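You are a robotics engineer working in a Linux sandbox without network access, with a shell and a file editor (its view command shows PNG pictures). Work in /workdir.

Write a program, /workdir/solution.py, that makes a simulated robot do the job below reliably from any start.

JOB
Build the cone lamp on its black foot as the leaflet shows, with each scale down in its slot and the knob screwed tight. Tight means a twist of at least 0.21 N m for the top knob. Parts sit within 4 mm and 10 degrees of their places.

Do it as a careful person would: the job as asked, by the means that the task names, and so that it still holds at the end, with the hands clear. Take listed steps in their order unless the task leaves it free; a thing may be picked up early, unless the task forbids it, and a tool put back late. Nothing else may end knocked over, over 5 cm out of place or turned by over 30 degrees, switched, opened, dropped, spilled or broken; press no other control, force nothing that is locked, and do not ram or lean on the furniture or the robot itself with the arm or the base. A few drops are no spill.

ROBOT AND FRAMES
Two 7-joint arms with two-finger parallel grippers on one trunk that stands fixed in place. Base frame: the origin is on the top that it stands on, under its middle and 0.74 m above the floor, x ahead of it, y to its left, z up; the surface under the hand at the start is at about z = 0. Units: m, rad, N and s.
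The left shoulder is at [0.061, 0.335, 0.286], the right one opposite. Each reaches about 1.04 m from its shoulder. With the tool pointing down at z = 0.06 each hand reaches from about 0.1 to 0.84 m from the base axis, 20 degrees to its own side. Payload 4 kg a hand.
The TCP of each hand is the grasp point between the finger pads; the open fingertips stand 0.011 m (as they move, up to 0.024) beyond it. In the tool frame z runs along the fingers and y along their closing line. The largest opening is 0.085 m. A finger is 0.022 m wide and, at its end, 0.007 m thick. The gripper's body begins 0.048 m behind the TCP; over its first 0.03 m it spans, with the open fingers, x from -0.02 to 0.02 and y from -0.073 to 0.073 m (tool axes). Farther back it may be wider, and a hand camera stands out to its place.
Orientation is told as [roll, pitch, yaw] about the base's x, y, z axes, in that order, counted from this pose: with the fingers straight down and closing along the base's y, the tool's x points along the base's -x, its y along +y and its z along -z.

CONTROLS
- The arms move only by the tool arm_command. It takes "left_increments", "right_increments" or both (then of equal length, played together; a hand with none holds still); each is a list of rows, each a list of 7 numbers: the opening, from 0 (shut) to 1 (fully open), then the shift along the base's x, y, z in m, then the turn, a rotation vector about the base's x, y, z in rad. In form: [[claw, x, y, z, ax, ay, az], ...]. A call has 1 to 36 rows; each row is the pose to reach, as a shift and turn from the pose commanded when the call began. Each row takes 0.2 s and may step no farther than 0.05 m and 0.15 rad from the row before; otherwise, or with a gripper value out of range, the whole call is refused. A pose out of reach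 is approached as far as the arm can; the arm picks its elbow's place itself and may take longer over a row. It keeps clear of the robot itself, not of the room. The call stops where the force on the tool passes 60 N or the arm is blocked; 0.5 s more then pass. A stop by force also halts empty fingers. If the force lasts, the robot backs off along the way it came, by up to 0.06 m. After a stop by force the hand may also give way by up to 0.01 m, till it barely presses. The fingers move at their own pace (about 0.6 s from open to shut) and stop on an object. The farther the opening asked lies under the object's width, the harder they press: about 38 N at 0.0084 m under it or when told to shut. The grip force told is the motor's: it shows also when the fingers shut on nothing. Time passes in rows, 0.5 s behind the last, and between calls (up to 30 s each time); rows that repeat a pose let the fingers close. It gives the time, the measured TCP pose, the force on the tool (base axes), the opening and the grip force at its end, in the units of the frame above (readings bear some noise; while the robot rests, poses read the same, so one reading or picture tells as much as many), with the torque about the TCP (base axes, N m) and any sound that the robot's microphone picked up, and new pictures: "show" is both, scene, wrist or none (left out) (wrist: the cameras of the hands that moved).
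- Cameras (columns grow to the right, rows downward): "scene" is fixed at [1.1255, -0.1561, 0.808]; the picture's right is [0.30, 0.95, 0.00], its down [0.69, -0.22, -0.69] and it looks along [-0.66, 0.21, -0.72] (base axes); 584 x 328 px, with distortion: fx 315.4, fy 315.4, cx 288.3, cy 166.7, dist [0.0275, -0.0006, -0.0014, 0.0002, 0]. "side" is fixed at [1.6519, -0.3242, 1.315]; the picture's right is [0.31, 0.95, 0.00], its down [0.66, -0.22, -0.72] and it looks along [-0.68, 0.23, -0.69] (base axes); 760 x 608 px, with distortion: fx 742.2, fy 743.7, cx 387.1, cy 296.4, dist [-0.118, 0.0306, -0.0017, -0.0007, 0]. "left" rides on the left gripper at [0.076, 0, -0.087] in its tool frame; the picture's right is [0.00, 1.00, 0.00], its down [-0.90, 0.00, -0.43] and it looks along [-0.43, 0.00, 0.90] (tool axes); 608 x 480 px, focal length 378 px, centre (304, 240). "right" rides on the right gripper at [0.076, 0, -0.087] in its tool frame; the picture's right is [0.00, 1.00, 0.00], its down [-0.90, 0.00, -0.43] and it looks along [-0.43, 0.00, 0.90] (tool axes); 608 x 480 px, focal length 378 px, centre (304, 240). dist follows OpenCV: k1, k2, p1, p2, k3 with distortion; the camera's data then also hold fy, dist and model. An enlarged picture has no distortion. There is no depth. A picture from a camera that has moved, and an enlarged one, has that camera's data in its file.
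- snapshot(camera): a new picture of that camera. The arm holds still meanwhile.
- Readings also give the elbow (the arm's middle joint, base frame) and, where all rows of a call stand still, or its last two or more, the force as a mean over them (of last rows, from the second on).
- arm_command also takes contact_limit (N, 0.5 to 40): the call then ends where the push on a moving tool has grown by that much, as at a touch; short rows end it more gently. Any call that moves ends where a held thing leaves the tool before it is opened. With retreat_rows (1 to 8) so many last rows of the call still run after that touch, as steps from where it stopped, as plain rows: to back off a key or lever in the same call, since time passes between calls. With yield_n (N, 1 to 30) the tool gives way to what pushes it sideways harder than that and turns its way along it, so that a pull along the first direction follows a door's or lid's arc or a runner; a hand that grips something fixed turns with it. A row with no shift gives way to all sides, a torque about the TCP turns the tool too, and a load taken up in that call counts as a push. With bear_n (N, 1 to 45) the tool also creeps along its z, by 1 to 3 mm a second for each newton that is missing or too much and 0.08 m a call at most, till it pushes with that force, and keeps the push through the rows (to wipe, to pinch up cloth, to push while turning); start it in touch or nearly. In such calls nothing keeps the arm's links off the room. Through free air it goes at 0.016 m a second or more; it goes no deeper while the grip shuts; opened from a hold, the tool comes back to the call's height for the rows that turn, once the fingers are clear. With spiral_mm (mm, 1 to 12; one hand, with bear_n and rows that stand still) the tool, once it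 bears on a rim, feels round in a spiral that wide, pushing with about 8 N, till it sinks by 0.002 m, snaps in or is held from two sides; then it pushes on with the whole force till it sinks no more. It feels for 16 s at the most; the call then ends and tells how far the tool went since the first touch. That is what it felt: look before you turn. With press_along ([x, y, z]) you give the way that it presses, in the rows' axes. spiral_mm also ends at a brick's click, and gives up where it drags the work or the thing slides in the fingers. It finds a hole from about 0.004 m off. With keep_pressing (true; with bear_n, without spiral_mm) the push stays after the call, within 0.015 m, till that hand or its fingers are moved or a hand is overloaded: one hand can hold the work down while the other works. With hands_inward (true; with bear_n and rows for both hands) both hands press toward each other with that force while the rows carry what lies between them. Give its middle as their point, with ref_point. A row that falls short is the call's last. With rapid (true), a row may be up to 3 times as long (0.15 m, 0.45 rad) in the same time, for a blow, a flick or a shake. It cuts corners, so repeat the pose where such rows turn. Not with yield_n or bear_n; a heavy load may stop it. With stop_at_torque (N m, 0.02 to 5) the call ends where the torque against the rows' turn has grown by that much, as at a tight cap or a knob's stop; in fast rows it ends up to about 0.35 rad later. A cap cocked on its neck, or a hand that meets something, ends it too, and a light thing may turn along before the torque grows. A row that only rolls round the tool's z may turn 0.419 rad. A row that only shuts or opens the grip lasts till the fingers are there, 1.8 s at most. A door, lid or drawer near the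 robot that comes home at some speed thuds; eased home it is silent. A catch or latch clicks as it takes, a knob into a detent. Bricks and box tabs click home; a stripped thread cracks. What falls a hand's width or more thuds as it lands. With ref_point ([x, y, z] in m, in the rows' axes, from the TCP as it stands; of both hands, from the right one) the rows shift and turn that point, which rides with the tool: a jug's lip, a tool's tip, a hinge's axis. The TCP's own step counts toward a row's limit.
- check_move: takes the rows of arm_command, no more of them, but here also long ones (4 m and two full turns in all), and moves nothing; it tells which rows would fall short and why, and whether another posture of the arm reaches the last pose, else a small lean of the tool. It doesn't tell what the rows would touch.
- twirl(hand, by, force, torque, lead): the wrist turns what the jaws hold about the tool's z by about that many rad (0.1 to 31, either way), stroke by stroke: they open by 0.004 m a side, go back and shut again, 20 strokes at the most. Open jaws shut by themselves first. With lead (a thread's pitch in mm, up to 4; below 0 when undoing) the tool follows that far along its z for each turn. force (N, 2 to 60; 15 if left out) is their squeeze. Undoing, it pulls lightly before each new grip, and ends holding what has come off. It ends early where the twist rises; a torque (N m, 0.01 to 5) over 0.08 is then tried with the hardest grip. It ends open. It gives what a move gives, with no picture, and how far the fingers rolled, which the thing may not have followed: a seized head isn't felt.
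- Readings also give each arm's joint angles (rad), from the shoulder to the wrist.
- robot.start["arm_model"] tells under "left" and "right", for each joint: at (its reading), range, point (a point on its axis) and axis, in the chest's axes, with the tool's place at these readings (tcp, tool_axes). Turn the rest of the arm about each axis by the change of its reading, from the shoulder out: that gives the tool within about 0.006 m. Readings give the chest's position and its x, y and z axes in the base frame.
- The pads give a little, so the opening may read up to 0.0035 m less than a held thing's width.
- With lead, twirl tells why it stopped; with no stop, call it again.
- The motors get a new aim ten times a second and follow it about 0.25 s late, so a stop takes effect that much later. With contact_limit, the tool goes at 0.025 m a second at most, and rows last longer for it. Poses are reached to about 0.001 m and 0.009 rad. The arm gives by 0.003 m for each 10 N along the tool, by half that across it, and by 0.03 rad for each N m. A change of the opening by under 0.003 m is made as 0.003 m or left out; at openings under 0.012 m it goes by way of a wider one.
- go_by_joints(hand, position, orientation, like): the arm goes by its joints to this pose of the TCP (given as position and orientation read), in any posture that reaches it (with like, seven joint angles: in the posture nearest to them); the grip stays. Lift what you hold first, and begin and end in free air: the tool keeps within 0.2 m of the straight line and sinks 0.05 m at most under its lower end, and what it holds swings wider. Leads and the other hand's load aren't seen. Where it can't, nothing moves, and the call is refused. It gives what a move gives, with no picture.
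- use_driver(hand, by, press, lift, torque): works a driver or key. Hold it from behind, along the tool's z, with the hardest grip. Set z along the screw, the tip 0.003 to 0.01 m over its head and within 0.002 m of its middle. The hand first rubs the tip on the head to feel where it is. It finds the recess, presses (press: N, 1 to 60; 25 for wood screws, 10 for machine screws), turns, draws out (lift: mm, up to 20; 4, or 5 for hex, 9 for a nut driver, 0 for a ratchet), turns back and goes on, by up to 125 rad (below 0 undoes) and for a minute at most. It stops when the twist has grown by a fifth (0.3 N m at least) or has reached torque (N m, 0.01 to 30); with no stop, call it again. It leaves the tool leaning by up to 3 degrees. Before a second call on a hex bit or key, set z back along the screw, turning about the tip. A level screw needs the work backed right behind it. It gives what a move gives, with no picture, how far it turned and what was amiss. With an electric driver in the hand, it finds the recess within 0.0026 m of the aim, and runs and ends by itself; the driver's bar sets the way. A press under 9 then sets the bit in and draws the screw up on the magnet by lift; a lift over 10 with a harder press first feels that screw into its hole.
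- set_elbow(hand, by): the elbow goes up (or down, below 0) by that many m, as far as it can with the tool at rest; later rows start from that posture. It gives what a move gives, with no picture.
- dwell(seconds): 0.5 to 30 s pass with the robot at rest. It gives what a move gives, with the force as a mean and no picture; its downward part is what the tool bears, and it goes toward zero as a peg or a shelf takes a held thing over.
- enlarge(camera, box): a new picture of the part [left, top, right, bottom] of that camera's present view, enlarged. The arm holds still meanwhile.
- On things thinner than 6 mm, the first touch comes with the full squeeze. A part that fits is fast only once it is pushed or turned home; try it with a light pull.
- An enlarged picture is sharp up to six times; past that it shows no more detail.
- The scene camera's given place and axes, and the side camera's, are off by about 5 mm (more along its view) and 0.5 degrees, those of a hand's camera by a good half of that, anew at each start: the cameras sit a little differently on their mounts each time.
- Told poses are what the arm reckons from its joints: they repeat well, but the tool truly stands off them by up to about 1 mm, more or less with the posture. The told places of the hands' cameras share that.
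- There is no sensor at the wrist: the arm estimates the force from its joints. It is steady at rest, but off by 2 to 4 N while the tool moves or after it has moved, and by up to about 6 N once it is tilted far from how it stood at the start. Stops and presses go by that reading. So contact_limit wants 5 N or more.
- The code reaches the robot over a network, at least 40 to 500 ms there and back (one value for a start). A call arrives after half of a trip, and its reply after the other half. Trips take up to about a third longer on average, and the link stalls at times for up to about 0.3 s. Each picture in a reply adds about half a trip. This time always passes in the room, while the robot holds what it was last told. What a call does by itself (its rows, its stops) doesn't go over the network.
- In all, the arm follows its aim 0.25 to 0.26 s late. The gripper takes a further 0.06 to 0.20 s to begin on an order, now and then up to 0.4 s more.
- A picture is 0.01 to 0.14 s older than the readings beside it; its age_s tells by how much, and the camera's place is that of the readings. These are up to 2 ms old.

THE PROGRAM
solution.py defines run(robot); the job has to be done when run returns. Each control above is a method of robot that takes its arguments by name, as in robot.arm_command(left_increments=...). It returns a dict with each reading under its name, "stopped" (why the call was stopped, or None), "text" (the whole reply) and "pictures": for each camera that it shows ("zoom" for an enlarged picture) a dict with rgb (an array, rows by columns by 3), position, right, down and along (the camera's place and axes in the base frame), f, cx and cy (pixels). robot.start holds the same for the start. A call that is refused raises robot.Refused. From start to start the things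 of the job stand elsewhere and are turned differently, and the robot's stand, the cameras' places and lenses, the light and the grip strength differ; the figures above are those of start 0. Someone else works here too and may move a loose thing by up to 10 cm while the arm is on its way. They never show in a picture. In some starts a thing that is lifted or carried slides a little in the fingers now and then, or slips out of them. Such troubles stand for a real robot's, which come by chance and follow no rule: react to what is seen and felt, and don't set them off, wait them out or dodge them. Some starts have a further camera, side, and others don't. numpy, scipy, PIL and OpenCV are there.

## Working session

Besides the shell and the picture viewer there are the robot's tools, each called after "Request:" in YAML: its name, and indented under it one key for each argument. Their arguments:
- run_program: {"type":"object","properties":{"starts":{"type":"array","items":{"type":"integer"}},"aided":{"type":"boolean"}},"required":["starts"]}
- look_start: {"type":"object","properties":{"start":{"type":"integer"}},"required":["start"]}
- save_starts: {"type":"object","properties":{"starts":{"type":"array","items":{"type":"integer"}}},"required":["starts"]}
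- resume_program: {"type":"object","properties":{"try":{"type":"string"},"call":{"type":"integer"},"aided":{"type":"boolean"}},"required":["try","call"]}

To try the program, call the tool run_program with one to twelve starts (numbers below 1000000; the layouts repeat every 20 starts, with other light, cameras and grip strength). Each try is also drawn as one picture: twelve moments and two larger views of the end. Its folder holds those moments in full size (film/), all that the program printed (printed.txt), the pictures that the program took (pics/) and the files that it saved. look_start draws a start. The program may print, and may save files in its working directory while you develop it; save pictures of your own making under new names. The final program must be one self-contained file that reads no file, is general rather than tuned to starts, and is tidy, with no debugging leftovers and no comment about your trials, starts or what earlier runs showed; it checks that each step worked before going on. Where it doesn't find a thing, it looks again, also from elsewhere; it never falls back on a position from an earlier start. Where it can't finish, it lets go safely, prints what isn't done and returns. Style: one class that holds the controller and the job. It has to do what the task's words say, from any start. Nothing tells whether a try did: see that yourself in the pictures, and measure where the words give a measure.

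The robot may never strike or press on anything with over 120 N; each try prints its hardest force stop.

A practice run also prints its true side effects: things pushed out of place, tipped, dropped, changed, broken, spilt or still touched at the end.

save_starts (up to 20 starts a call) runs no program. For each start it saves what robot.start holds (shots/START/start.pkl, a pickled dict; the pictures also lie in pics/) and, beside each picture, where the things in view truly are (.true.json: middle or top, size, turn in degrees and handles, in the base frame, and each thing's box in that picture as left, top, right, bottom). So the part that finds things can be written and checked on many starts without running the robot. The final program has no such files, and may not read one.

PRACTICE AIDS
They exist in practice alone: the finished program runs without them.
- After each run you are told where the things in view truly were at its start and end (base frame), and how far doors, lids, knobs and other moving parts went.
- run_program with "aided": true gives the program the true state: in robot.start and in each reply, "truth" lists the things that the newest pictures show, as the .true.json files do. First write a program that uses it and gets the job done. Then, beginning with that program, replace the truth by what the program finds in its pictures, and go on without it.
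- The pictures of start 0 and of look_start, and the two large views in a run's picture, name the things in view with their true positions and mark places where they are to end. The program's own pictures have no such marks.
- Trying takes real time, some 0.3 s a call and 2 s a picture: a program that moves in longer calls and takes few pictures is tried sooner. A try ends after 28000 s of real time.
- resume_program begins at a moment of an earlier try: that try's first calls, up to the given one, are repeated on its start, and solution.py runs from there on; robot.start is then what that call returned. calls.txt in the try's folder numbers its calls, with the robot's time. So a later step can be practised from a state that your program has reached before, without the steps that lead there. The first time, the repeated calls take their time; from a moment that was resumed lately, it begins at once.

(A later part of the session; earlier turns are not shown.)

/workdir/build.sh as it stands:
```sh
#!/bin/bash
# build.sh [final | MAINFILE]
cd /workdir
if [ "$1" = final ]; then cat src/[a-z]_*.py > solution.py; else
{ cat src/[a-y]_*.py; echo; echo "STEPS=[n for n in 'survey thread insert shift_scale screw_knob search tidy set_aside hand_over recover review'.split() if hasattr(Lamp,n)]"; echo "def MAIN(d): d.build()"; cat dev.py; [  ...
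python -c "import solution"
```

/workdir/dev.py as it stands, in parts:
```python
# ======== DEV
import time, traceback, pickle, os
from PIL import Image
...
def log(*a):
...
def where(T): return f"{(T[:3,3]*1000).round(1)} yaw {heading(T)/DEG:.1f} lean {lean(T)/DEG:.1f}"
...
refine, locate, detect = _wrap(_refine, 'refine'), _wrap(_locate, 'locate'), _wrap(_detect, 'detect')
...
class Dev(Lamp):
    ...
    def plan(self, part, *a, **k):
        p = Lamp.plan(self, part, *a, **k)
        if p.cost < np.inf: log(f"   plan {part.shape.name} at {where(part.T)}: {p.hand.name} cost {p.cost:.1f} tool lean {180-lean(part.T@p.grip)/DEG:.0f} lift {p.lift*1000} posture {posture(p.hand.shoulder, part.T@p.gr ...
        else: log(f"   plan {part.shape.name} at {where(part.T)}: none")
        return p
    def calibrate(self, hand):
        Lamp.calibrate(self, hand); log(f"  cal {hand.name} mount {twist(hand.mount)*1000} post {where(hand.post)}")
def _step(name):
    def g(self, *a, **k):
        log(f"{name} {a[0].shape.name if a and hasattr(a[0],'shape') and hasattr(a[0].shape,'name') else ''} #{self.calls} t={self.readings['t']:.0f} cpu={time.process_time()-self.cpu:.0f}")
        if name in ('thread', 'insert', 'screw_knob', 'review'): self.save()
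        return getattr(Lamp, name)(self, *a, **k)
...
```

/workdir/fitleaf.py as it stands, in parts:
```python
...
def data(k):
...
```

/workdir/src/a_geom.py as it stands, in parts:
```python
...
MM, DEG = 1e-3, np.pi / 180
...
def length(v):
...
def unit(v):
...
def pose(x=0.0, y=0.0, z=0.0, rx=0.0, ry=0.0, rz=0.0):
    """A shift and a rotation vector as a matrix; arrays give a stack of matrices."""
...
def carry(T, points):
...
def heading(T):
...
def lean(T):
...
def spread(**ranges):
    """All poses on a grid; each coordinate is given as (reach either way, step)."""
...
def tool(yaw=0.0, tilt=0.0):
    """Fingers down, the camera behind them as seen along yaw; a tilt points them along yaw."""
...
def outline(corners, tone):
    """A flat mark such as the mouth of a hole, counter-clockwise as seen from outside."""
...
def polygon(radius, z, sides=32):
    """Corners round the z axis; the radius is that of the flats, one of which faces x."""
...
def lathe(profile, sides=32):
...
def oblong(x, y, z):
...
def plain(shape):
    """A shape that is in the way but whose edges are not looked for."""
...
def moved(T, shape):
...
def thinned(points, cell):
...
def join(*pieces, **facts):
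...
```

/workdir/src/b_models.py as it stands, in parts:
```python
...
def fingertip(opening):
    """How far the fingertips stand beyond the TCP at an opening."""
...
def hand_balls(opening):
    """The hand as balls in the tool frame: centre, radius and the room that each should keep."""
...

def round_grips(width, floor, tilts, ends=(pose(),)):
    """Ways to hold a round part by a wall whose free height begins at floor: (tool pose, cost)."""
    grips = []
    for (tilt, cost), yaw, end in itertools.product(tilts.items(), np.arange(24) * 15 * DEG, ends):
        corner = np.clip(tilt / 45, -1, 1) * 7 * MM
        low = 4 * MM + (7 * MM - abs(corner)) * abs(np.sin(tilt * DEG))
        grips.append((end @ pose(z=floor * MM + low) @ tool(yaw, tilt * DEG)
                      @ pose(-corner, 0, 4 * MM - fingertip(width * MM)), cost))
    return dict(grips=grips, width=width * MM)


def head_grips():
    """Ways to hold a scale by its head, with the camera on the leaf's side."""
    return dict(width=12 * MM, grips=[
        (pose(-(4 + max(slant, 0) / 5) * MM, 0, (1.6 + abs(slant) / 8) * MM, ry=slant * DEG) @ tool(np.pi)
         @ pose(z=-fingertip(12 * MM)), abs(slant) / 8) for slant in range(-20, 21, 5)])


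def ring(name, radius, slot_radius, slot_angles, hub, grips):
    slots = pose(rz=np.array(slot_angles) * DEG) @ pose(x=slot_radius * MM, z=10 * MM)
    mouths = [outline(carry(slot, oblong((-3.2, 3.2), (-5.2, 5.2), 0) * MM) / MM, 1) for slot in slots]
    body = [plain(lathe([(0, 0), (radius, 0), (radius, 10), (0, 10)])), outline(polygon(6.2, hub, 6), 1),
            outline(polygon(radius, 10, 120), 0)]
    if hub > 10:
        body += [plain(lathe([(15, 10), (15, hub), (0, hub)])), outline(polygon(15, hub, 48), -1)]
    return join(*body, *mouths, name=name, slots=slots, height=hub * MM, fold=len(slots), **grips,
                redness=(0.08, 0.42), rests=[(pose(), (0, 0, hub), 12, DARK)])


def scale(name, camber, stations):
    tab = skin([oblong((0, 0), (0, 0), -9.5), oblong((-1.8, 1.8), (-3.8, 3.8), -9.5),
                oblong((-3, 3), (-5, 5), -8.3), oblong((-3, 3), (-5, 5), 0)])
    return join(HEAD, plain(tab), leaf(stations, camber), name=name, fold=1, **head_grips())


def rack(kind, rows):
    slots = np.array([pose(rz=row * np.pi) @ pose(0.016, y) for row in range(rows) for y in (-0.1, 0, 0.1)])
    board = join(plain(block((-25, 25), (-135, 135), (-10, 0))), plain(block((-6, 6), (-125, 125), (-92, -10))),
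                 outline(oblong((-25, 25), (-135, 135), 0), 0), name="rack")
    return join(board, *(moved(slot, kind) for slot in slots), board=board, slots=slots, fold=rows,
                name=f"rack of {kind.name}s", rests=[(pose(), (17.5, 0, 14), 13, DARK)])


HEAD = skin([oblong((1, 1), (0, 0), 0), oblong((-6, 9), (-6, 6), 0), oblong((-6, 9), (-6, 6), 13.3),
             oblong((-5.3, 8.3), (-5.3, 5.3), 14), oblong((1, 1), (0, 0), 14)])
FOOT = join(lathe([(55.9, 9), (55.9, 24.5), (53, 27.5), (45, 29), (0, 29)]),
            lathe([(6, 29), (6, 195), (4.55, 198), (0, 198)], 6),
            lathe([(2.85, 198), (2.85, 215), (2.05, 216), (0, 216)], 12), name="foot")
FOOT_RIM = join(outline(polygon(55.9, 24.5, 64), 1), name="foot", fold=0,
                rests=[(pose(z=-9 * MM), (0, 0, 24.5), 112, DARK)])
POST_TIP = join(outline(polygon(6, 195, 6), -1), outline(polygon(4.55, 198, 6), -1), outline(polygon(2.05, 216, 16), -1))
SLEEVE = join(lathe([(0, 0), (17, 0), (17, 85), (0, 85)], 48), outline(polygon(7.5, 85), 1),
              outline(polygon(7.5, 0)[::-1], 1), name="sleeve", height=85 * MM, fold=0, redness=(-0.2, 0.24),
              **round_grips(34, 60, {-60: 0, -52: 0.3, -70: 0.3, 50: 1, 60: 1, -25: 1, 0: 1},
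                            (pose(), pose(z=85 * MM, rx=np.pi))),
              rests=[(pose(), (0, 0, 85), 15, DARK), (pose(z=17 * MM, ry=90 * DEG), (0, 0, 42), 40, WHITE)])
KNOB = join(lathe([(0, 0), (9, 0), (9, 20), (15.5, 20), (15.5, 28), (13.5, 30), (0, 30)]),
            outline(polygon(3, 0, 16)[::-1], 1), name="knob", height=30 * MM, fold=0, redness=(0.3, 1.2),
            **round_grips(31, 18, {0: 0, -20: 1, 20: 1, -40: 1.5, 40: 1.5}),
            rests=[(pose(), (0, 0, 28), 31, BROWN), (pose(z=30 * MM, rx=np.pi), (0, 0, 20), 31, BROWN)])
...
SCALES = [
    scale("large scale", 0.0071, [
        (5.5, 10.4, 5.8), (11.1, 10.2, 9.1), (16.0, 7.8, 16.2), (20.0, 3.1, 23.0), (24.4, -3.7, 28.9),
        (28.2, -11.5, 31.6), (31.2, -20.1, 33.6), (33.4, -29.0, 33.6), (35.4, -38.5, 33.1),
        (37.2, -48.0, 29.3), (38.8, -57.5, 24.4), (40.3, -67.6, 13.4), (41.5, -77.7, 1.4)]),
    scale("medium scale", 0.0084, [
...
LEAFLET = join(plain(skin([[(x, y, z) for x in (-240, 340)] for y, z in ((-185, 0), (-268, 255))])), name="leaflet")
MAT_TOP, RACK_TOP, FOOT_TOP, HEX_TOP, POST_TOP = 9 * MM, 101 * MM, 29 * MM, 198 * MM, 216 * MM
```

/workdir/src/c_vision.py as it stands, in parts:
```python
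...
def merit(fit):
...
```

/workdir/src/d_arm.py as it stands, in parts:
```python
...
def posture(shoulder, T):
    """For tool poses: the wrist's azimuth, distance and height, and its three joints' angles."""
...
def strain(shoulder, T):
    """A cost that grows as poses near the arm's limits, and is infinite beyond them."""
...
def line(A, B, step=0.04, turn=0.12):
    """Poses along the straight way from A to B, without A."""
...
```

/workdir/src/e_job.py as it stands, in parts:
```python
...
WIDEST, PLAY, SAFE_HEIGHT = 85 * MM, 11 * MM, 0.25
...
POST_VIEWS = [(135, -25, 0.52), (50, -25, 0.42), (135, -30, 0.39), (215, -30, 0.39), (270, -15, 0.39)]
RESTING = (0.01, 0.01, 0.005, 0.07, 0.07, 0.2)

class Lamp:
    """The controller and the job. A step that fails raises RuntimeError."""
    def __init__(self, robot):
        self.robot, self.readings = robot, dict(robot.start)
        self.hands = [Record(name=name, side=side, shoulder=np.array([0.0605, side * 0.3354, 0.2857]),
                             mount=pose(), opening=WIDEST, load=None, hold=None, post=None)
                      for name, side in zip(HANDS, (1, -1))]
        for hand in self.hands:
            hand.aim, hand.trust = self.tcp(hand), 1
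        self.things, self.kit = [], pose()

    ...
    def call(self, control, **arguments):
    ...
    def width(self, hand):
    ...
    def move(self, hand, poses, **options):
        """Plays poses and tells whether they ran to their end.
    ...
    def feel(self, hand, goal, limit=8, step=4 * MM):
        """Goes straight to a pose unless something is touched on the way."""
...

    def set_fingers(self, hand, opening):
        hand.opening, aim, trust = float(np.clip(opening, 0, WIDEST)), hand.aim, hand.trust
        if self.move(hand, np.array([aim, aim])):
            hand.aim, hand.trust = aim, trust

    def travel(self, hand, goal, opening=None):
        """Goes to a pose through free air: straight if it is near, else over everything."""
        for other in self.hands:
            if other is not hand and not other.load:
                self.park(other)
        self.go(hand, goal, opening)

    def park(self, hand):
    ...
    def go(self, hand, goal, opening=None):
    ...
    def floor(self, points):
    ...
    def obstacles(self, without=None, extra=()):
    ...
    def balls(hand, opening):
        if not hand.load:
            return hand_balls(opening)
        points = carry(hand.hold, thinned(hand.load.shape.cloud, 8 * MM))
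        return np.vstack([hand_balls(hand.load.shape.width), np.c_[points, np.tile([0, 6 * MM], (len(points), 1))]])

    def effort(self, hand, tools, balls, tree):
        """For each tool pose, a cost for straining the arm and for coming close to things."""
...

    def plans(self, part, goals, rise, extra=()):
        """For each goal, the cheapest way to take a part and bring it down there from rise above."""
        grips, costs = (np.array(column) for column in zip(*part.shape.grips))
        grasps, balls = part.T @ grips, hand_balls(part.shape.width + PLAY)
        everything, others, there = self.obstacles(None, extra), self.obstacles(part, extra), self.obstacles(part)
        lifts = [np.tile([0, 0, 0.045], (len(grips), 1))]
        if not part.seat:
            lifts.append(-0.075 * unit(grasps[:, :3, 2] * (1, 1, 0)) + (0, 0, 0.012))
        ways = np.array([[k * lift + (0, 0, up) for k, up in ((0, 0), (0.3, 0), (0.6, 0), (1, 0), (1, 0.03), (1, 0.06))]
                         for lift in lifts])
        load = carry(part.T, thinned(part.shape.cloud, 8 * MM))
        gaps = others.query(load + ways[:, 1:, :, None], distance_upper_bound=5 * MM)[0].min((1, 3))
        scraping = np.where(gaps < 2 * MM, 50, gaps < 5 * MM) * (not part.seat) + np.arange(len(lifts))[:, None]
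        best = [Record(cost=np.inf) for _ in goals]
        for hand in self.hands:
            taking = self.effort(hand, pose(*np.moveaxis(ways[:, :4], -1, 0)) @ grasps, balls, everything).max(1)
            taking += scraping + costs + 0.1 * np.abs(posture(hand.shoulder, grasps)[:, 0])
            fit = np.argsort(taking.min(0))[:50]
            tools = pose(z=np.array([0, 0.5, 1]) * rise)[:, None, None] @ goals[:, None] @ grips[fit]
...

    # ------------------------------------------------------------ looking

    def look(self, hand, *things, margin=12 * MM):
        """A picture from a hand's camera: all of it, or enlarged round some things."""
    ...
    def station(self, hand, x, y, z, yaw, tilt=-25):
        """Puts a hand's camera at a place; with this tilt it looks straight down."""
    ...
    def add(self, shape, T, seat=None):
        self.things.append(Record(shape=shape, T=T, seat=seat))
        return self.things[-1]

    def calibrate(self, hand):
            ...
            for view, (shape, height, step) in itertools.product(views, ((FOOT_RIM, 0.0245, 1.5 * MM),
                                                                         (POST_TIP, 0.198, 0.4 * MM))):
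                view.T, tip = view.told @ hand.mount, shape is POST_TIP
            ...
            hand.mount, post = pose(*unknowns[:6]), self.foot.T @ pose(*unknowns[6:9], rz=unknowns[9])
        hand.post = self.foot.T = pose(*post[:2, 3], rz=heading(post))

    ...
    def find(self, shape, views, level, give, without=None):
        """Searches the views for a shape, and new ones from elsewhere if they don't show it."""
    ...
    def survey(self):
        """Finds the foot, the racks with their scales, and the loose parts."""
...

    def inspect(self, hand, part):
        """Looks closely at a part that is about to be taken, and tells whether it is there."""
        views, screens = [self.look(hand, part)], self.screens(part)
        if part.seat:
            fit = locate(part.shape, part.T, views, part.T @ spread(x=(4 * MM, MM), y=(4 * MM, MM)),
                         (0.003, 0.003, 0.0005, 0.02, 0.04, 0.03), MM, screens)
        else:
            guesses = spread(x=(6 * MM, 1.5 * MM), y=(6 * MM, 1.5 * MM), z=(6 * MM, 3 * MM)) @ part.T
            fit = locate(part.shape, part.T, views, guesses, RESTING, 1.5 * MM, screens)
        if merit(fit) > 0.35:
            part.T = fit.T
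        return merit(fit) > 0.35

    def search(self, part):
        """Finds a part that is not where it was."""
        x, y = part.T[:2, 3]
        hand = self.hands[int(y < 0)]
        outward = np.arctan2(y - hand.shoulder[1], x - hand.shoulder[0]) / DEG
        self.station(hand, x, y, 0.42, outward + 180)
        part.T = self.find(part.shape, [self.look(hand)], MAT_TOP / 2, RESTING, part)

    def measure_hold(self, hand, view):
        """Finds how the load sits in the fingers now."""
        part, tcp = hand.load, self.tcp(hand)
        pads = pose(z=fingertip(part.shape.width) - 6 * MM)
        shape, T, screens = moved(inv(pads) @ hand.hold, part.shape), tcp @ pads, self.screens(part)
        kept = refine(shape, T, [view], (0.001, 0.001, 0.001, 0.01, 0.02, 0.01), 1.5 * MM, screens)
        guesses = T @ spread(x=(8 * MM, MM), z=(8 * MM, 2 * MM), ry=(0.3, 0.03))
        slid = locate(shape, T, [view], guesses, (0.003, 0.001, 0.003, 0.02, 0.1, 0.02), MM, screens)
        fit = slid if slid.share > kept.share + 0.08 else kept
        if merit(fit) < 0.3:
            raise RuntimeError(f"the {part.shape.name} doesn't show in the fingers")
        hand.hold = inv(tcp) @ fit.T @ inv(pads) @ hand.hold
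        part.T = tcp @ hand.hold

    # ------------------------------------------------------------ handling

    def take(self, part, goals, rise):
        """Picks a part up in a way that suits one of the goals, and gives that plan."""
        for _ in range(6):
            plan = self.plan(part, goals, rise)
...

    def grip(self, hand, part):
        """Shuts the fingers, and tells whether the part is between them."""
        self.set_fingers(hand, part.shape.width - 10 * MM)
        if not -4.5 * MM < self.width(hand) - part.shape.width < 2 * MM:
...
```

View /workdir/v/a.png

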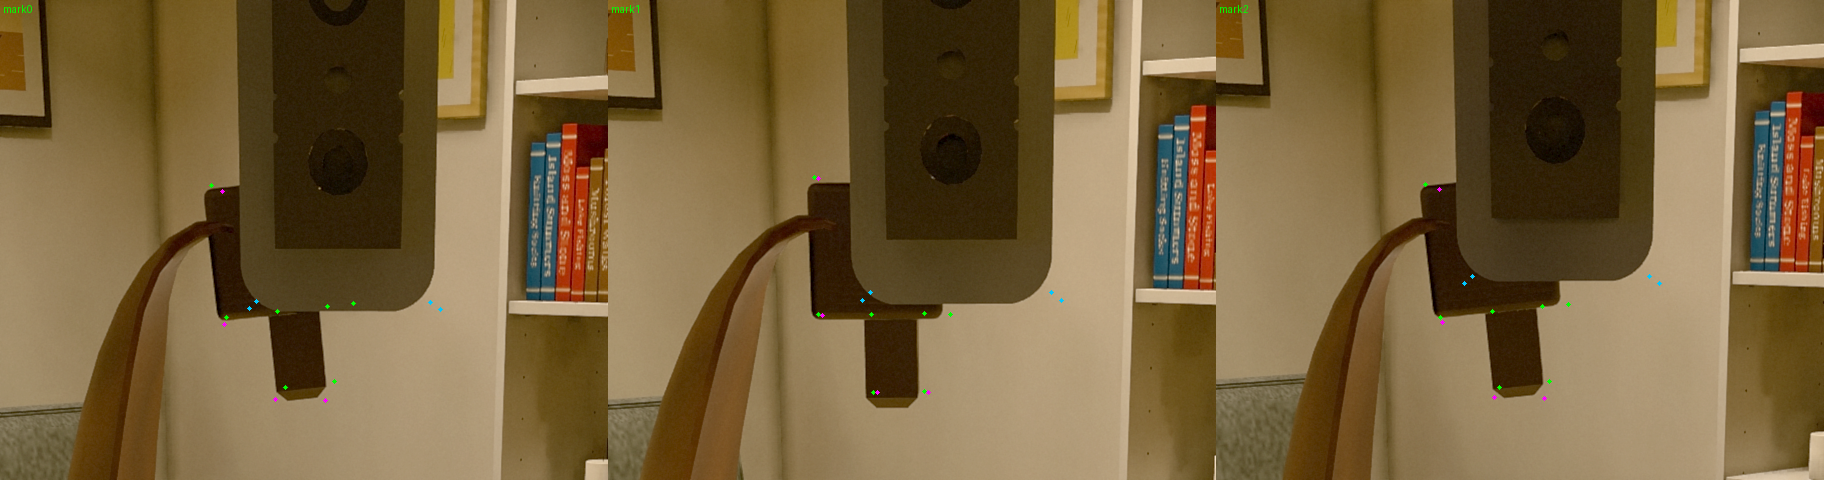

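```bash
cd /workdir && python - <<'EOF'
p='src/b_models.py';s=open(p).read()
a=s.index("def round_grips");b=s.index("def ring(")
s=s[:a]+'''def round_grips(width, floor, tilts, ends=(pose(),)):
    """Ways to hold a round part by a wall whose free height begins at floor."""
    tools, costs = [], []
    for (tilt, cost), yaw, end in itertools.product(tilts.items(), np.arange(24) * 15 * DEG, ends):
        corner = np.clip(tilt / 45, -1, 1) * 7 * MM
        low = 4 * MM + (7 * MM - abs(corner)) * abs(np.sin(tilt * DEG))
        tools.append(end @ pose(z=floor * MM + low) @ tool(yaw, tilt * DEG)
                     @ pose(-corner, 0, 4 * MM - fingertip(width * MM)))
        costs.append(cost)
    return Record(tools=np.array(tools), costs=np.array(costs), width=width * MM)


def head_grips():
    """Ways to hold a scale by its head, clear of the leaf's neck and with the leaf in view."""
    slants = np.arange(-20, 21, 5)
    tips = pose(-(7.2 + slants / 8) * MM, 0, (1.8 + np.abs(slants) / 8) * MM, ry=slants * DEG)
    return Record(tools=tips @ tool(np.pi) @ pose(z=-fingertip(12 * MM)), costs=np.abs(slants) / 8, width=12 * MM)


'''+s[b:]
s=s.replace("fold=len(slots), **grips,","fold=len(slots), grips=grips,").replace("**head_grips()","grips=head_grips()")
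s=s.replace("""              **round_grips(34, 60, {-60: 0, -52: 0.3, -70: 0.3, 50: 1, 60: 1, -25: 1, 0: 1},
                            (pose(), pose(z=85 * MM, rx=np.pi))),""","""              grips=round_grips(34, 60, {-60: 0, -52: 0.3, -70: 0.3, 50: 1, 60: 1, -25: 1, 0: 1},
                                (pose(), pose(z=85 * MM, rx=np.pi))),""")
s=s.replace("""            **round_grips(31, 18, {0: 0, -20: 1, 20: 1, -40: 1.5, 40: 1.5}),""","""            grips=round_grips(31, 18, {0: 0, -20: 1, 20: 1, -40: 1.5, 40: 1.5, -55: 2}),
            turning_grips=round_grips(31, 19, {0: 0}),
            grips_from_below=round_grips(18, -14, {0: 0, -20: 0.5, 20: 0.5}, [pose(rx=np.pi)]),""")
a=s.index("FOOT = join(");b=s.index("FOOT_RIM =")
s=s[:a]+'''FOOT = join(lathe([(55.9, 10), (55.9, 24.5), (53, 28), (45, 30), (0, 30)]),
            lathe([(6, 30), (6, 197), (4.55, 200), (0, 200)], 6),
            lathe([(2.85, 200), (2.85, 217), (2.05, 218), (0, 218)], 12), name="foot")
'''+s[b:]
s=s.replace("pose(z=-9 * MM), (0, 0, 24.5)","pose(z=-10 * MM), (0, 0, 24.5)")
s=s.replace("polygon(6, 195, 6), -1), outline(polygon(4.55, 198, 6), -1), outline(polygon(2.05, 216, 16)","polygon(6, 197, 6), -1), outline(polygon(4.55, 200, 6), -1), outline(polygon(2.05, 218, 16)")
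s=s.replace("MAT_TOP, RACK_TOP, FOOT_TOP, HEX_TOP, POST_TOP = 9 * MM, 101 * MM, 29 * MM, 198 * MM, 216 * MM",
"""SHADE = join(plain(lathe([(56, 47), (88, 47), (88, 120), (75, 160), (29, 213)])), name="finished shade")
MAT_TOP, RACK_TOP, FOOT_TOP, HEX_TOP, POST_TOP = 10 * MM, 101.7 * MM, 30.3 * MM, 200 * MM, 218 * MM
TAB = 9.5 * MM""")
open(p,'w').write(s)

p='src/e_job.py';s=open(p).read()
# ---- room
s=s.replace("hand_balls(hand.load.shape.width)","hand_balls(hand.grips.width)")
s=s.replace("mount=pose(), opening=WIDEST, load=None, hold=None, post=None)","mount=pose(), opening=WIDEST, load=None, hold=None, grips=None)")
s=s.replace("if other is not hand and not other.load:","if other is not hand:")
a=s.index("    def plans(");b=s.index("    # ------------------------------------------------------------ looking")
s=s[:a]+'''    def plans(self, part, goals, rise, grips=None, extra=(), hands=None):
        """For each goal, the cheapest way to take a part and bring it down there from rise above."""
        grips = grips or part.shape.grips
        grasps, balls = part.T @ grips.tools, hand_balls(grips.width + PLAY)
        everything, others, there = self.obstacles(None, extra), self.obstacles(part, extra), self.obstacles(part)
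        lifts = [np.tile([0, 0, 0.045], (len(grasps), 1))]
        if not part.seat:
            lifts.append(-0.075 * unit(grasps[:, :3, 2] * (1, 1, 0)) + (0, 0, 0.012))
        ways = np.array([[k * lift + (0, 0, up) for k, up in ((0, 0), (0.3, 0), (0.6, 0), (1, 0), (1, 0.03), (1, 0.06))]
                         for lift in lifts])
        load = carry(part.T, thinned(part.shape.cloud, 8 * MM))
        gaps = others.query(load + ways[:, 1:, :, None], distance_upper_bound=5 * MM)[0].min((1, 3))
        scraping = np.where(gaps < 2 * MM, 20, gaps < 5 * MM) * (not part.seat) + np.arange(len(lifts))[:, None]
        best = [Record(cost=np.inf) for _ in goals]
        for hand in hands or self.hands:
            taking = self.effort(hand, pose(*np.moveaxis(ways[:, :4], -1, 0)) @ grasps, balls, everything).max(1)
            taking += scraping + grips.costs + 0.1 * np.abs(posture(hand.shoulder, grasps)[:, 0])
            fit = np.argsort(taking.min(0))[:50]
            tools = pose(z=np.array([0, 0.5, 1]) * rise)[:, None, None] @ goals[:, None] @ grips.tools[fit]
            totals = self.effort(hand, tools, balls, there).max(0) + taking.min(0)[fit]
            totals += 0.1 * np.abs(posture(hand.shoulder, tools[0])[..., 3:] - (0, 1.2, 0)).sum(-1)
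            for k, row in enumerate(totals):
                grip = fit[row.argmin()]
                if row.min() < best[k].cost:
                    best[k] = Record(cost=row.min(), hand=hand, grips=grips, grip=grips.tools[grip], index=k,
                                     lift=lifts[taking[:, grip].argmin()][grip])
        return best

    def plan(self, *arguments, **options):
        return min(self.plans(*arguments, **options), key=lambda plan: plan.cost)

    def free_places(self, part):
        """Upright poses on the mat, well away from everything and from the shade to come."""
        spots = self.kit @ spread(x=(0.22, 0.02), y=(0.12, 0.02))
        crowd = cKDTree(self.obstacles(part, [Record(shape=SHADE, T=self.foot.T)]).data[::3, :2])
        far = np.min([length(spots[:, :2, 3] - hand.shoulder[:2]) for hand in self.hands], 0)
        worth = np.minimum(crowd.query(spots[:, :2, 3])[0], 0.12) - 0.5 * np.maximum(far - 0.58, 0)
        best = spots[np.argsort(-worth)[:3], None] @ pose(z=MAT_TOP, rz=np.arange(12) * 30 * DEG)
        return best.reshape(-1, 4, 4)

'''+s[b:]
s=s.replace("(POST_TIP, 0.198, 0.4 * MM)","(POST_TIP, HEX_TOP, 0.4 * MM)").replace("hand.post = self.foot.T = pose(","self.foot.T = pose(")
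s=s.replace('''        self.things.append(Record(shape=shape, T=T, seat=seat))
        return self.things[-1]
''','''        self.things.append(Record(shape=shape, T=T, seat=seat, origin=None))
        return self.things[-1]

    def seated_on(self, base):
        return [thing for thing in self.things if thing.seat is base]

    def shift(self, base, change):
        """Notes that a thing has moved, and all that sits on it."""
        base.T = change @ base.T
        for thing in self.seated_on(base):
            self.shift(thing, change)
''')
s=s[:s.index("    def inspect(")]
s+='''    def inspect(self, hand, part):
        """Looks closely at a part, and tells whether it is about where it should be."""
        views, screens = [self.look(hand, part)], self.screens(part)
        if part.seat:
            fit = locate(part.shape, part.T, views, part.T @ spread(x=(4 * MM, MM), y=(4 * MM, MM)),
                         (0.003, 0.003, 0.0007, 0.02, 0.04, 0.03), MM, screens)
        else:
            guesses = spread(x=(6 * MM, 1.5 * MM), y=(6 * MM, 1.5 * MM), z=(6 * MM, 3 * MM)) @ part.T
            fit = locate(part.shape, part.T, views, guesses, RESTING, 1.5 * MM, screens)
        if merit(fit) > 0.35:
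            part.T = fit.T
        return merit(fit) > 0.35

    def look_down(self, thing, height):
        """A whole picture from over a thing, taken with a free hand."""
        hand = min(self.hands, key=lambda hand: bool(hand.load) + norm(thing.T[:2, 3] - hand.shoulder[:2]))
        x, y = thing.T[:2, 3] - hand.shoulder[:2]
        spot = hand.shoulder[:2] + unit(np.array([x, y])) * np.clip(np.hypot(x, y), 0.33, 0.65)
        self.station(hand, *spot, height, np.arctan2(-y, -x) / DEG)
        return self.look(hand)

    def search(self, thing):
        """Finds a thing that is not where it was; what sits on another is found with that one."""
        while thing.seat:
            thing = thing.seat
        if hasattr(thing.shape, "rests"):
            thing.T = self.find(thing.shape, [self.look_down(thing, 0.42)], MAT_TOP / 2, RESTING, thing)
            return
        members = [thing, *self.seated_on(thing)]
        whole = join(*(moved(inv(thing.T) @ member.T, member.shape) for member in members), name=thing.shape.name)
        guesses = thing.T @ spread(x=(0.11, 5 * MM), y=(0.11, 5 * MM), rz=(0.5, 0.05))
        fit = locate(whole, thing.T, [self.look_down(thing, 0.52)], guesses, (0.01, 0.01, 1e-4, 1e-4, 1e-4, 0.05),
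                     4 * MM, self.screens(*members))
        if merit(fit) < 0.35:
            raise RuntimeError(f"the {thing.shape.name} was not found")
        self.shift(thing, fit.T @ inv(thing.T))

    def check_lamp(self, hand, *things, turn=0.0):
        """Finds the lamp's axis by its topmost part, and that part's yaw if it may have turned."""
        top = [self.foot, *self.seated_on(self.foot)][-1]
        view, scales = self.look(hand, top, *things, margin=8 * MM), self.seated_on(top)
        if hasattr(top.shape, "slots"):
            slots = [min(top.shape.slots, key=lambda slot: norm((top.T @ slot - scale.T)[:3, 3])) for scale in scales]
            shape = join(top.shape, *(moved(slot, HEAD) for slot in slots), name=top.shape.name)
        else:
            tip = moved(inv(top.T) @ self.foot.T, POST_TIP)
            shape = join(FOOT_RIM if top is self.foot else top.shape, tip, name=top.shape.name)
        guesses = top.T @ spread(x=(3 * MM, MM), y=(3 * MM, MM), rz=(turn, 0.02))
        fit = locate(shape, top.T, [view], guesses, (0.002, 0.002, 0.0004, 0.002, 0.002, turn / 2 + 0.004), MM,
                     self.screens(top))
        if merit(fit) < 0.25:
            return None
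        self.shift(self.foot, pose(*(fit.T - top.T)[:2, 3]))
        self.shift(top, pose(*fit.T[:3, 3], rz=heading(fit.T)) @ inv(top.T) if top.seat else pose())
        return view

    def measure_hold(self, hand, view):
        """Finds how the load sits in the fingers now."""
        part, tcp = hand.load, self.tcp(hand)
        pads = pose(z=fingertip(hand.grips.width) - 6 * MM)
        shape, T, screens = moved(inv(pads) @ hand.hold, part.shape), tcp @ pads, self.screens(part)
        kept = refine(shape, T, [view], (0.0005, 0.0007, 0.0005, 0.01, 0.02, 0.01), 1.5 * MM, screens)
        guesses = T @ spread(x=(8 * MM, MM), z=(8 * MM, 2 * MM), ry=(0.3, 0.03))
        slid = locate(shape, T, [view], guesses, (0.003, 0.001, 0.003, 0.02, 0.1, 0.02), MM, screens)
        fit = slid if slid.share > kept.share + 0.12 else kept
        if merit(fit) < 0.3:
            raise RuntimeError(f"the {part.shape.name} doesn't show in the fingers")
        hand.hold = inv(tcp) @ fit.T @ inv(pads) @ hand.hold
        part.T = tcp @ hand.hold

    # ------------------------------------------------------------ handling

    def take(self, part, goals, rise, grips=None):
        """Picks a part up in a way that suits one of the goals, and gives that plan."""
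        for _ in range(6):
            plan = self.plan(part, goals, rise, grips)
            if plan.cost > TOO_COSTLY:
                raise RuntimeError(f"there is no way to bring the {part.shape.name} to its place")
            hand, lift, expected = plan.hand, pose(*plan.lift), part.T
            self.travel(hand, lift @ part.T @ plan.grip, plan.grips.width + PLAY)
            if not self.inspect(hand, part):
                self.search(part)
            elif norm(part.T[:3, 3] - expected[:3, 3]) < 8 * MM and lean(inv(expected) @ part.T) < 0.1:
                if self.grasp(hand, part, plan.grips, plan.grip, lift):
                    self.feel(hand, pose(z=12 * MM) @ hand.aim, 30)
                    self.glide(hand, lift @ part.origin.T @ plan.grip)
                    return plan
        raise RuntimeError(f"the {part.shape.name} could not be taken")

    def grasp(self, hand, part, grips, grip, lift):
        """Goes in and shuts the fingers; draws back if the part is not between them."""
        goal = part.T @ grip
        self.glide(hand, lift @ goal)
        self.feel(hand, goal)
        if norm(self.tcp(hand)[:3, 3] - goal[:3, 3]) < 4 * MM:
            self.set_fingers(hand, grips.width - 10 * MM)
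            if -4.5 * MM < self.width(hand) - grips.width < 2 * MM:
                hand.load, hand.hold, hand.grips = part, inv(self.tcp(hand)) @ part.T, grips
                part.origin, part.seat = Record(T=part.T, seat=part.seat), None
                return True
        self.set_fingers(hand, grips.width + PLAY)
        self.glide(hand, lift @ goal)
        return False

    def release(self, hand, seat):
        """Eases off, lets go and draws back."""
        self.feel(hand, pose(z=self.tcp(hand)[2, 3] - hand.aim[2, 3]) @ hand.aim, 30)
        hand.load.seat, hand.load = seat, None
        self.set_fingers(hand, hand.grips.width + PLAY)
        self.feel(hand, pose(z=15 * MM) @ hand.aim, 15)
        self.glide(hand, pose(z=0.035) @ hand.aim)

    def lower(self, hand, goal, entry):
        """Brings the load down through a mouth that it meets at entry above its goal.

        Where it binds, the hand follows the way it is pushed aside. Tells whether it is home.
        """
        final, height = goal @ inv(hand.hold), entry
        self.glide(hand, pose(z=entry + 3 * MM) @ final)
        for depth, step in ((entry - 7 * MM, 1.5 * MM), (3 * MM, 4 * MM), (-2.5 * MM, 1.5 * MM)):
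            stalls = 0
            while height > depth + 1.5 * MM:
                self.feel(hand, pose(z=depth) @ final, 9, step)
                before, height = height, hand.load.T[2, 3] - goal[2, 3]
                if height < max(depth, 0.5 * MM) + 1.8 * MM:
                    break
                stalls += height > before - 0.5 * MM
                if stalls > 2 or height > entry - 0.5 * MM:
                    return False
                final = pose(*(self.tcp(hand) - hand.aim)[:2, 3]) @ final
        return True

    def hover(self, hand, base, place, rise):
        """Holds the load over its place, with both freshly measured, and gives that place's pose."""
        for _ in range(3):
            over = pose(z=rise) @ base.T @ place @ inv(hand.hold)
            if base is self.foot:
                back, side = -unit(over[:3, 0] * (1, 1, 0)), over[:3, 1]
                over = min((pose(*(0.08 * (back + k * side))) @ over for k in (1, -1)),
                           key=lambda T: strain(hand.shoulder, T))
            self.travel(hand, over)
            if base.seat or base is self.foot:
                view = self.check_lamp(hand, hand.load)
            else:
                view = self.look(hand, hand.load)
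            if view:
                self.measure_hold(hand, self.look(hand, hand.load) if base is self.foot else view)
                tools = pose(z=np.array([0, rise])) @ base.T @ place @ inv(hand.hold)
                if self.effort(hand, tools, hand_balls(hand.grips.width), self.obstacles(hand.load)).max() > TOO_COSTLY:
                    raise RuntimeError(f"the {hand.load.shape.name} has slid too far in the fingers")
                self.glide(hand, tools[1])
                return base.T @ place
            self.search(base)
        raise RuntimeError("the lamp doesn't show clearly")

    def put(self, hand, base, place, entry, rise):
        """Fits the load to a place on a thing and lets go; after a miss it looks again and aims aside."""
        part = hand.load
        for aside in MISSES:
            goal = self.hover(hand, base, place, rise)
            if self.lower(hand, pose(*(goal[:3, :2] @ aside * MM)) @ goal, entry):
                self.release(hand, base)
                part.T = pose(z=part.T[2, 3] - goal[2, 3]) @ goal
                return
            self.feel(hand, pose(z=goal[2, 3] + rise - part.T[2, 3]) @ hand.aim, 30)
        raise RuntimeError(f"the {part.shape.name} doesn't go in")

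    def set_down(self, hand, goal):
        """Stands the load on the table."""
        self.travel(hand, pose(z=0.03) @ goal @ inv(hand.hold))
        self.measure_hold(hand, self.look(hand, hand.load))
        self.glide(hand, pose(z=0.012) @ goal @ inv(hand.hold))
        self.feel(hand, pose(z=-3 * MM) @ goal @ inv(hand.hold), 7, 1.5 * MM)
        self.release(hand, None)

    def set_aside(self, part):
        """Stands a part upright on a free piece of the mat; one that is upside down changes hands."""
        places = self.free_places(part)
        if self.plan(part, places, 0.03).cost < TOO_COSTLY or not hasattr(part.shape, "grips_from_below"):
            hand = self.take(part, places, 0.03).hand
        else:
            hand = self.hand_over(part)
        costs = self.effort(hand, places @ inv(hand.hold), hand_balls(hand.grips.width + PLAY), self.obstacles(part))
        self.set_down(hand, places[costs.argmin()])

    def hand_over(self, part):
        """Takes a part from below and passes it to the other hand, which it gives."""
        poses = np.concatenate([pose(0.42, 0, 0.4, rx=side * np.pi / 2) @ pose(rz=np.arange(12) * 30 * DEG)
                                for side in (1, -1)])
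        plan = self.take(part, poses, 0, part.shape.grips_from_below)
        giver, taker = sorted(self.hands, key=lambda hand: hand is not plan.hand)
        self.travel(giver, poses[plan.index] @ inv(giver.hold))
        self.measure_hold(giver, self.look(giver, part))
        grips = part.shape.turning_grips
        grasps = part.T @ grips.tools
        grip = grips.tools[np.argmin(strain(taker.shoulder, grasps) + np.abs(grasps[:, :3, 1] @ giver.aim[:3, 1]))]
        lift = pose(*(-0.05 * (part.T @ grip)[:3, 2]))
        self.go(taker, lift @ part.T @ grip, grips.width + PLAY)
        origin = part.origin
        if not (self.inspect(taker, part) and self.grasp(taker, part, grips, grip, lift)):
            raise RuntimeError(f"the {part.shape.name} could not be handed over")
        giver.load, part.origin = None, origin
        self.set_fingers(giver, giver.grips.width + PLAY)
        self.glide(giver, giver.aim @ pose(z=-0.08))
        return taker

    def recover(self):
        """Empties the hands: what they still hold goes back to where it was taken from."""
        for hand in self.hands:
            if hand.load and self.width(hand) < hand.grips.width - 5 * MM:
                hand.load.T, hand.load = pose(z=MAT_TOP - hand.load.T[2, 3]) @ hand.load.T, None
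            if hand.load and hand.load.origin.seat:
                origin = hand.load.origin
                self.put(hand, origin.seat, inv(origin.seat.T) @ origin.T, TAB, 0.02)
            elif hand.load:
                self.set_down(hand, hand.load.origin.T)

    def attempt(self, step, *arguments):
        """Runs a step, and begins it anew where it went wrong."""
        for tries_left in (3, 2, 1, 0):
            try:
                return step(*arguments)
            except RuntimeError as trouble:
                if not tries_left:
                    raise
                print(f"Trying again: {trouble}.")
                self.recover()

    # ------------------------------------------------------------ the steps of the leaflet

    def make_reachable(self, part, goals, rise, grips=None):
        if self.plan(part, goals, rise, grips).cost > TOO_COSTLY:
            self.set_aside(part)

    def thread(self, part, height):
        """Puts the sleeve or a ring on the post, down to a height."""
        places = pose(z=height, rz=np.arange(30, 390, 60 if part.shape.fold else 15) * DEG)
        if part.shape is SLEEVE:
            places = np.concatenate([places, places @ pose(z=SLEEVE.height, rx=np.pi)])
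        rise = POST_TOP + 0.014 - height
        self.make_reachable(part, self.foot.T @ places, rise)
        plan = self.take(part, self.foot.T @ places, rise)
        self.put(plan.hand, self.foot, places[plan.index], HEX_TOP - height, rise)
        part.T = self.foot.T @ pose(z=height, rz=heading(places[plan.index]))
        self.things.sort(key=lambda thing: thing is part)
        self.set_fingers(plan.hand, WIDEST)
        if not self.check_lamp(plan.hand, turn=0.1 * bool(part.shape.fold)):
            part.seat = None
            raise RuntimeError(f"the {part.shape.name} doesn't show on the post")

    def clear_round_foot(self, part):
        """Moves a loose part if the scales would bar the way to it."""
        goals = self.foot.T @ pose(z=POST_TOP, rz=np.arange(12) * 30 * DEG)
        grips = getattr(part.shape, "turning_grips", None)
        if self.plan(part, goals, 0.01, grips, [Record(shape=SHADE, T=self.foot.T)]).cost > 5:
            self.set_aside(part)

    def insert_scale(self, ring, scales):
        """Brings the next scale to a slot of its ring; one that can't go there moves up in its rack first."""
        waiting = [scale for scale in scales if scale.seat is not ring]
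        slots = self.vacant(ring)
        costs = np.minimum([[plan.cost for plan in self.plans(scale, ring.T @ slots, 0.02)] for scale in waiting], 100)
        k, slot = min(zip(*linear_sum_assignment(costs)), key=lambda pair: costs[pair])
        scale = waiting[k]
        if costs[k, slot] > TOO_COSTLY:
            return self.move_up(scale, self.racks[SCALES.index(scale.shape)], ring.T @ slots[slot])
        hand = self.take(scale, ring.T @ slots[[slot]], 0.02).hand
        self.put(hand, ring, slots[slot], TAB, 0.02)
        self.set_fingers(hand, WIDEST)
        view = self.check_lamp(hand, scale, turn=0.08) or self.look(hand, scale)
        fit = refine(scale.shape, ring.T @ slots[slot], [view], (0.001, 0.001, 0.003, 0.03, 0.05, 0.03), 2 * MM,
                     self.screens(scale))
        error = inv(ring.T @ slots[slot]) @ fit.T
        if merit(fit) < 0.3 or norm(error[:3, 3]) > 3 * MM or lean(error) > 6 * DEG:
            raise RuntimeError(f"a {scale.shape.name} doesn't sit in its slot")
        scale.T = fit.T

    def vacant(self, base):
        taken = np.array([scale.T[:3, 3] for scale in self.seated_on(base)]).reshape(-1, 3)
        return np.array([slot for slot in base.shape.slots if (length(taken - (base.T @ slot)[:3, 3]) > 0.01).all()])

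    def move_up(self, scale, rack, goal):
        """Puts a scale into a slot of its rack from which it can be brought to its goal."""
        slots = self.vacant(rack)
        onward = [self.plan(Record(shape=scale.shape, T=T, seat=rack), goal[None], 0.02).cost for T in rack.T @ slots]
        slot = slots[np.argmin(np.add(onward, [plan.cost for plan in self.plans(scale, rack.T @ slots, 0.02)]))]
        self.put(self.take(scale, (rack.T @ slot)[None], 0.02).hand, rack, slot, TAB, 0.02)

    def screw_knob(self):
        places, rise = pose(z=POST_TOP, rz=np.arange(24) * 15 * DEG), 0.014
        self.make_reachable(self.knob, self.foot.T @ places, rise, KNOB.turning_grips)
        plan = self.take(self.knob, self.foot.T @ places, rise, KNOB.turning_grips)
        hand = plan.hand
        goal = self.hover(hand, self.foot, places[plan.index], rise)
        self.glide(hand, pose(z=3 * MM) @ goal @ inv(hand.hold))
        self.feel(hand, pose(z=-6 * MM) @ goal @ inv(hand.hold), 6, MM)
        hand.load = None
        for _ in range(6):
            self.call("twirl", hand=hand.name, by=31, torque=0.3, lead=1)
            self.look(hand, self.knob)
        hand.aim, hand.trust, hand.opening = self.tcp(hand), 1, 0.042
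        self.glide(hand, pose(z=0.05) @ hand.aim)

    def build(self):
        self.survey()
        self.attempt(self.thread, self.sleeve, FOOT_TOP)
        height = FOOT_TOP + SLEEVE.height
        for ring, scales in zip(self.rings, self.scales):
            self.attempt(self.thread, ring, height)
            height += ring.shape.height
            if ring is self.rings[0]:
                for part in (*self.rings[1:], self.knob):
                    self.attempt(self.clear_round_foot, part)
            for _ in range(2 * len(scales)):
                if len(self.vacant(ring)):
                    self.attempt(self.insert_scale, ring, scales)
        self.attempt(self.screw_knob)
        for hand in self.hands:
            self.park(hand)
'''
s=s.replace("self.racks[SCALES.index(scale.shape)]","next(r for r in self.racks if r.shape.kind is scale.shape)")
s=s.replace('''    def set_fingers(self''','''    def glide(self, hand, goal):
        """Goes slowly and straight to a pose nearby."""
        if not self.move(hand, line(hand.aim, goal, 0.012, 0.05)):
            raise RuntimeError(f"the {hand.name} hand was stopped on its way")

    def set_fingers(self''')
s=s.replace("RESTING = (0.01","MISSES = [(0, 0), (0, 0), (1.3, 0), (-1.3, 0), (0, 1.3), (0, -1.3)]\nTOO_COSTLY = 40\nRESTING = (0.01")
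open(p,'w').write(s)
p='src/b_models.py';s=open(p).read()
s=s.replace("""oblong((-25, 25), (-135, 135), 0), 0), name="rack")""","""oblong((-25, 25), (-135, 135), 0), 0), name="rack", slots=slots, kind=kind)""")
open(p,'w').write(s)

s=open('dev.py').read()
s=s.replace('''    def grip(self, hand, part):
        r = Lamp.grip(self, hand, part)
        log(f"    grip''','''    def recover(self):
        log('  RECOVER', traceback.format_exc().strip().split('\\n')[-1]); Lamp.recover(self)
    def grasp(self, hand, *a):
        r = Lamp.grasp(self, hand, *a)
        log(f"    grip''')
s=s.replace(" -> {posture(p.hand.shoulder, p.goal@p.grip)[3:]}","")
s=s.replace("post {where(hand.post)}","post {where(self.foot.T)}")
s=s.replace("('thread', 'insert', 'screw_knob', 'review')","('thread', 'insert_scale', 'screw_knob', 'review', 'clear_round_foot')")
s=s.replace("if p.cost < np.inf: log(","if sys._getframe(1).f_code.co_name not in ('take', 'clear_round_foot', 'set_aside'): pass\n        elif p.cost < np.inf: log(").replace("import time,","import sys, time,")
open('dev.py','w').write(s)
s=open('build.sh').read().replace("thread insert shift_scale screw_knob search tidy set_aside hand_over recover review","thread insert_scale move_up screw_knob search clear_round_foot set_aside hand_over review")
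open('build.sh','w').write(s)
EOF
./build.sh
```

```text
(no output)
```

Request:
run_program:
  starts: [0]

```text
start 0: the program ran to its end; ended at 1082 s after 584 calls; force stops 0; side effects: none; picture: runs/019_start0/film.png
truly, at the start (base frame, m): light sleeve middle [0.453, 0.088, 0.052], turned -139.0 degrees; large lamp ring middle [0.622, -0.077, 0.029], turned 141.0 degrees; large veneer scale middle [0.743, -0.135, 0.069], turned 135.0 degrees; large veneer scale middle [0.673, -0.206, 0.069], turned 135.0 degrees; large veneer scale middle [0.602, -0.277, 0.069], turned 135.0 degrees; large veneer scale middle [0.791, -0.183, 0.069], turned -45.0 degrees; large veneer scale middle [0.72, -0.253, 0.069], turned -45.0 degrees; large veneer scale middle [0.65, -0.324, 0.069], turned -45.0 degrees; medium lamp ring middle [0.482, -0.194, 0.027], turned -125.0 degrees; medium veneer scale middle [0.28, 0.328, 0.078], turned 135.0 degrees; medium veneer scale middle [0.209, 0.258, 0.078], turned 135.0 degrees; medium veneer scale middle [0.138, 0.187, 0.078], turned 135.0 degrees; medium veneer scale middle [0.335, 0.273, 0.078], turned -45.0 degrees; medium veneer scale middle [0.265, 0.202, 0.078], turned -45.0 degrees; medium veneer scale middle [0.194, 0.131, 0.078], turned -45.0 degrees; small lamp ring middle [0.545, 0.146, 0.014], turned -18.0 degrees
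truly, at the end (base frame, m): light sleeve middle [0.439, -0.028, 0.072], turned -124.0 degrees; large lamp ring middle [0.439, -0.028, 0.134], turned -163.0 degrees; large veneer scale middle [0.378, -0.047, 0.092], turned -163.0 degrees; large veneer scale middle [0.485, -0.072, 0.092], turned -44.0 degrees; large veneer scale middle [0.424, -0.09, 0.092], turned -104.0 degrees; large veneer scale middle [0.392, 0.016, 0.092], turned 136.0 degrees; large veneer scale middle [0.5, -0.01, 0.092], turned 16.0 degrees; large veneer scale middle [0.453, 0.034, 0.092], turned 76.0 degrees; medium lamp ring middle [0.439, -0.028, 0.172], turned -166.0 degrees; medium veneer scale middle [0.382, -0.011, 0.141], turned 163.0 degrees; medium veneer scale middle [0.454, -0.085, 0.141], turned -75.0 degrees; medium veneer scale middle [0.396, -0.069, 0.141], turned -137.0 degrees; medium veneer scale middle [0.495, -0.045, 0.141], turned -19.0 degrees; medium veneer scale middle [0.424, 0.029, 0.141], turned 103.0 degrees; medium veneer scale middle [0.48, 0.014, 0.141], turned 47.0 degrees; small lamp ring middle [0.439, -0.028, 0.194], turned 74.0 degrees
```

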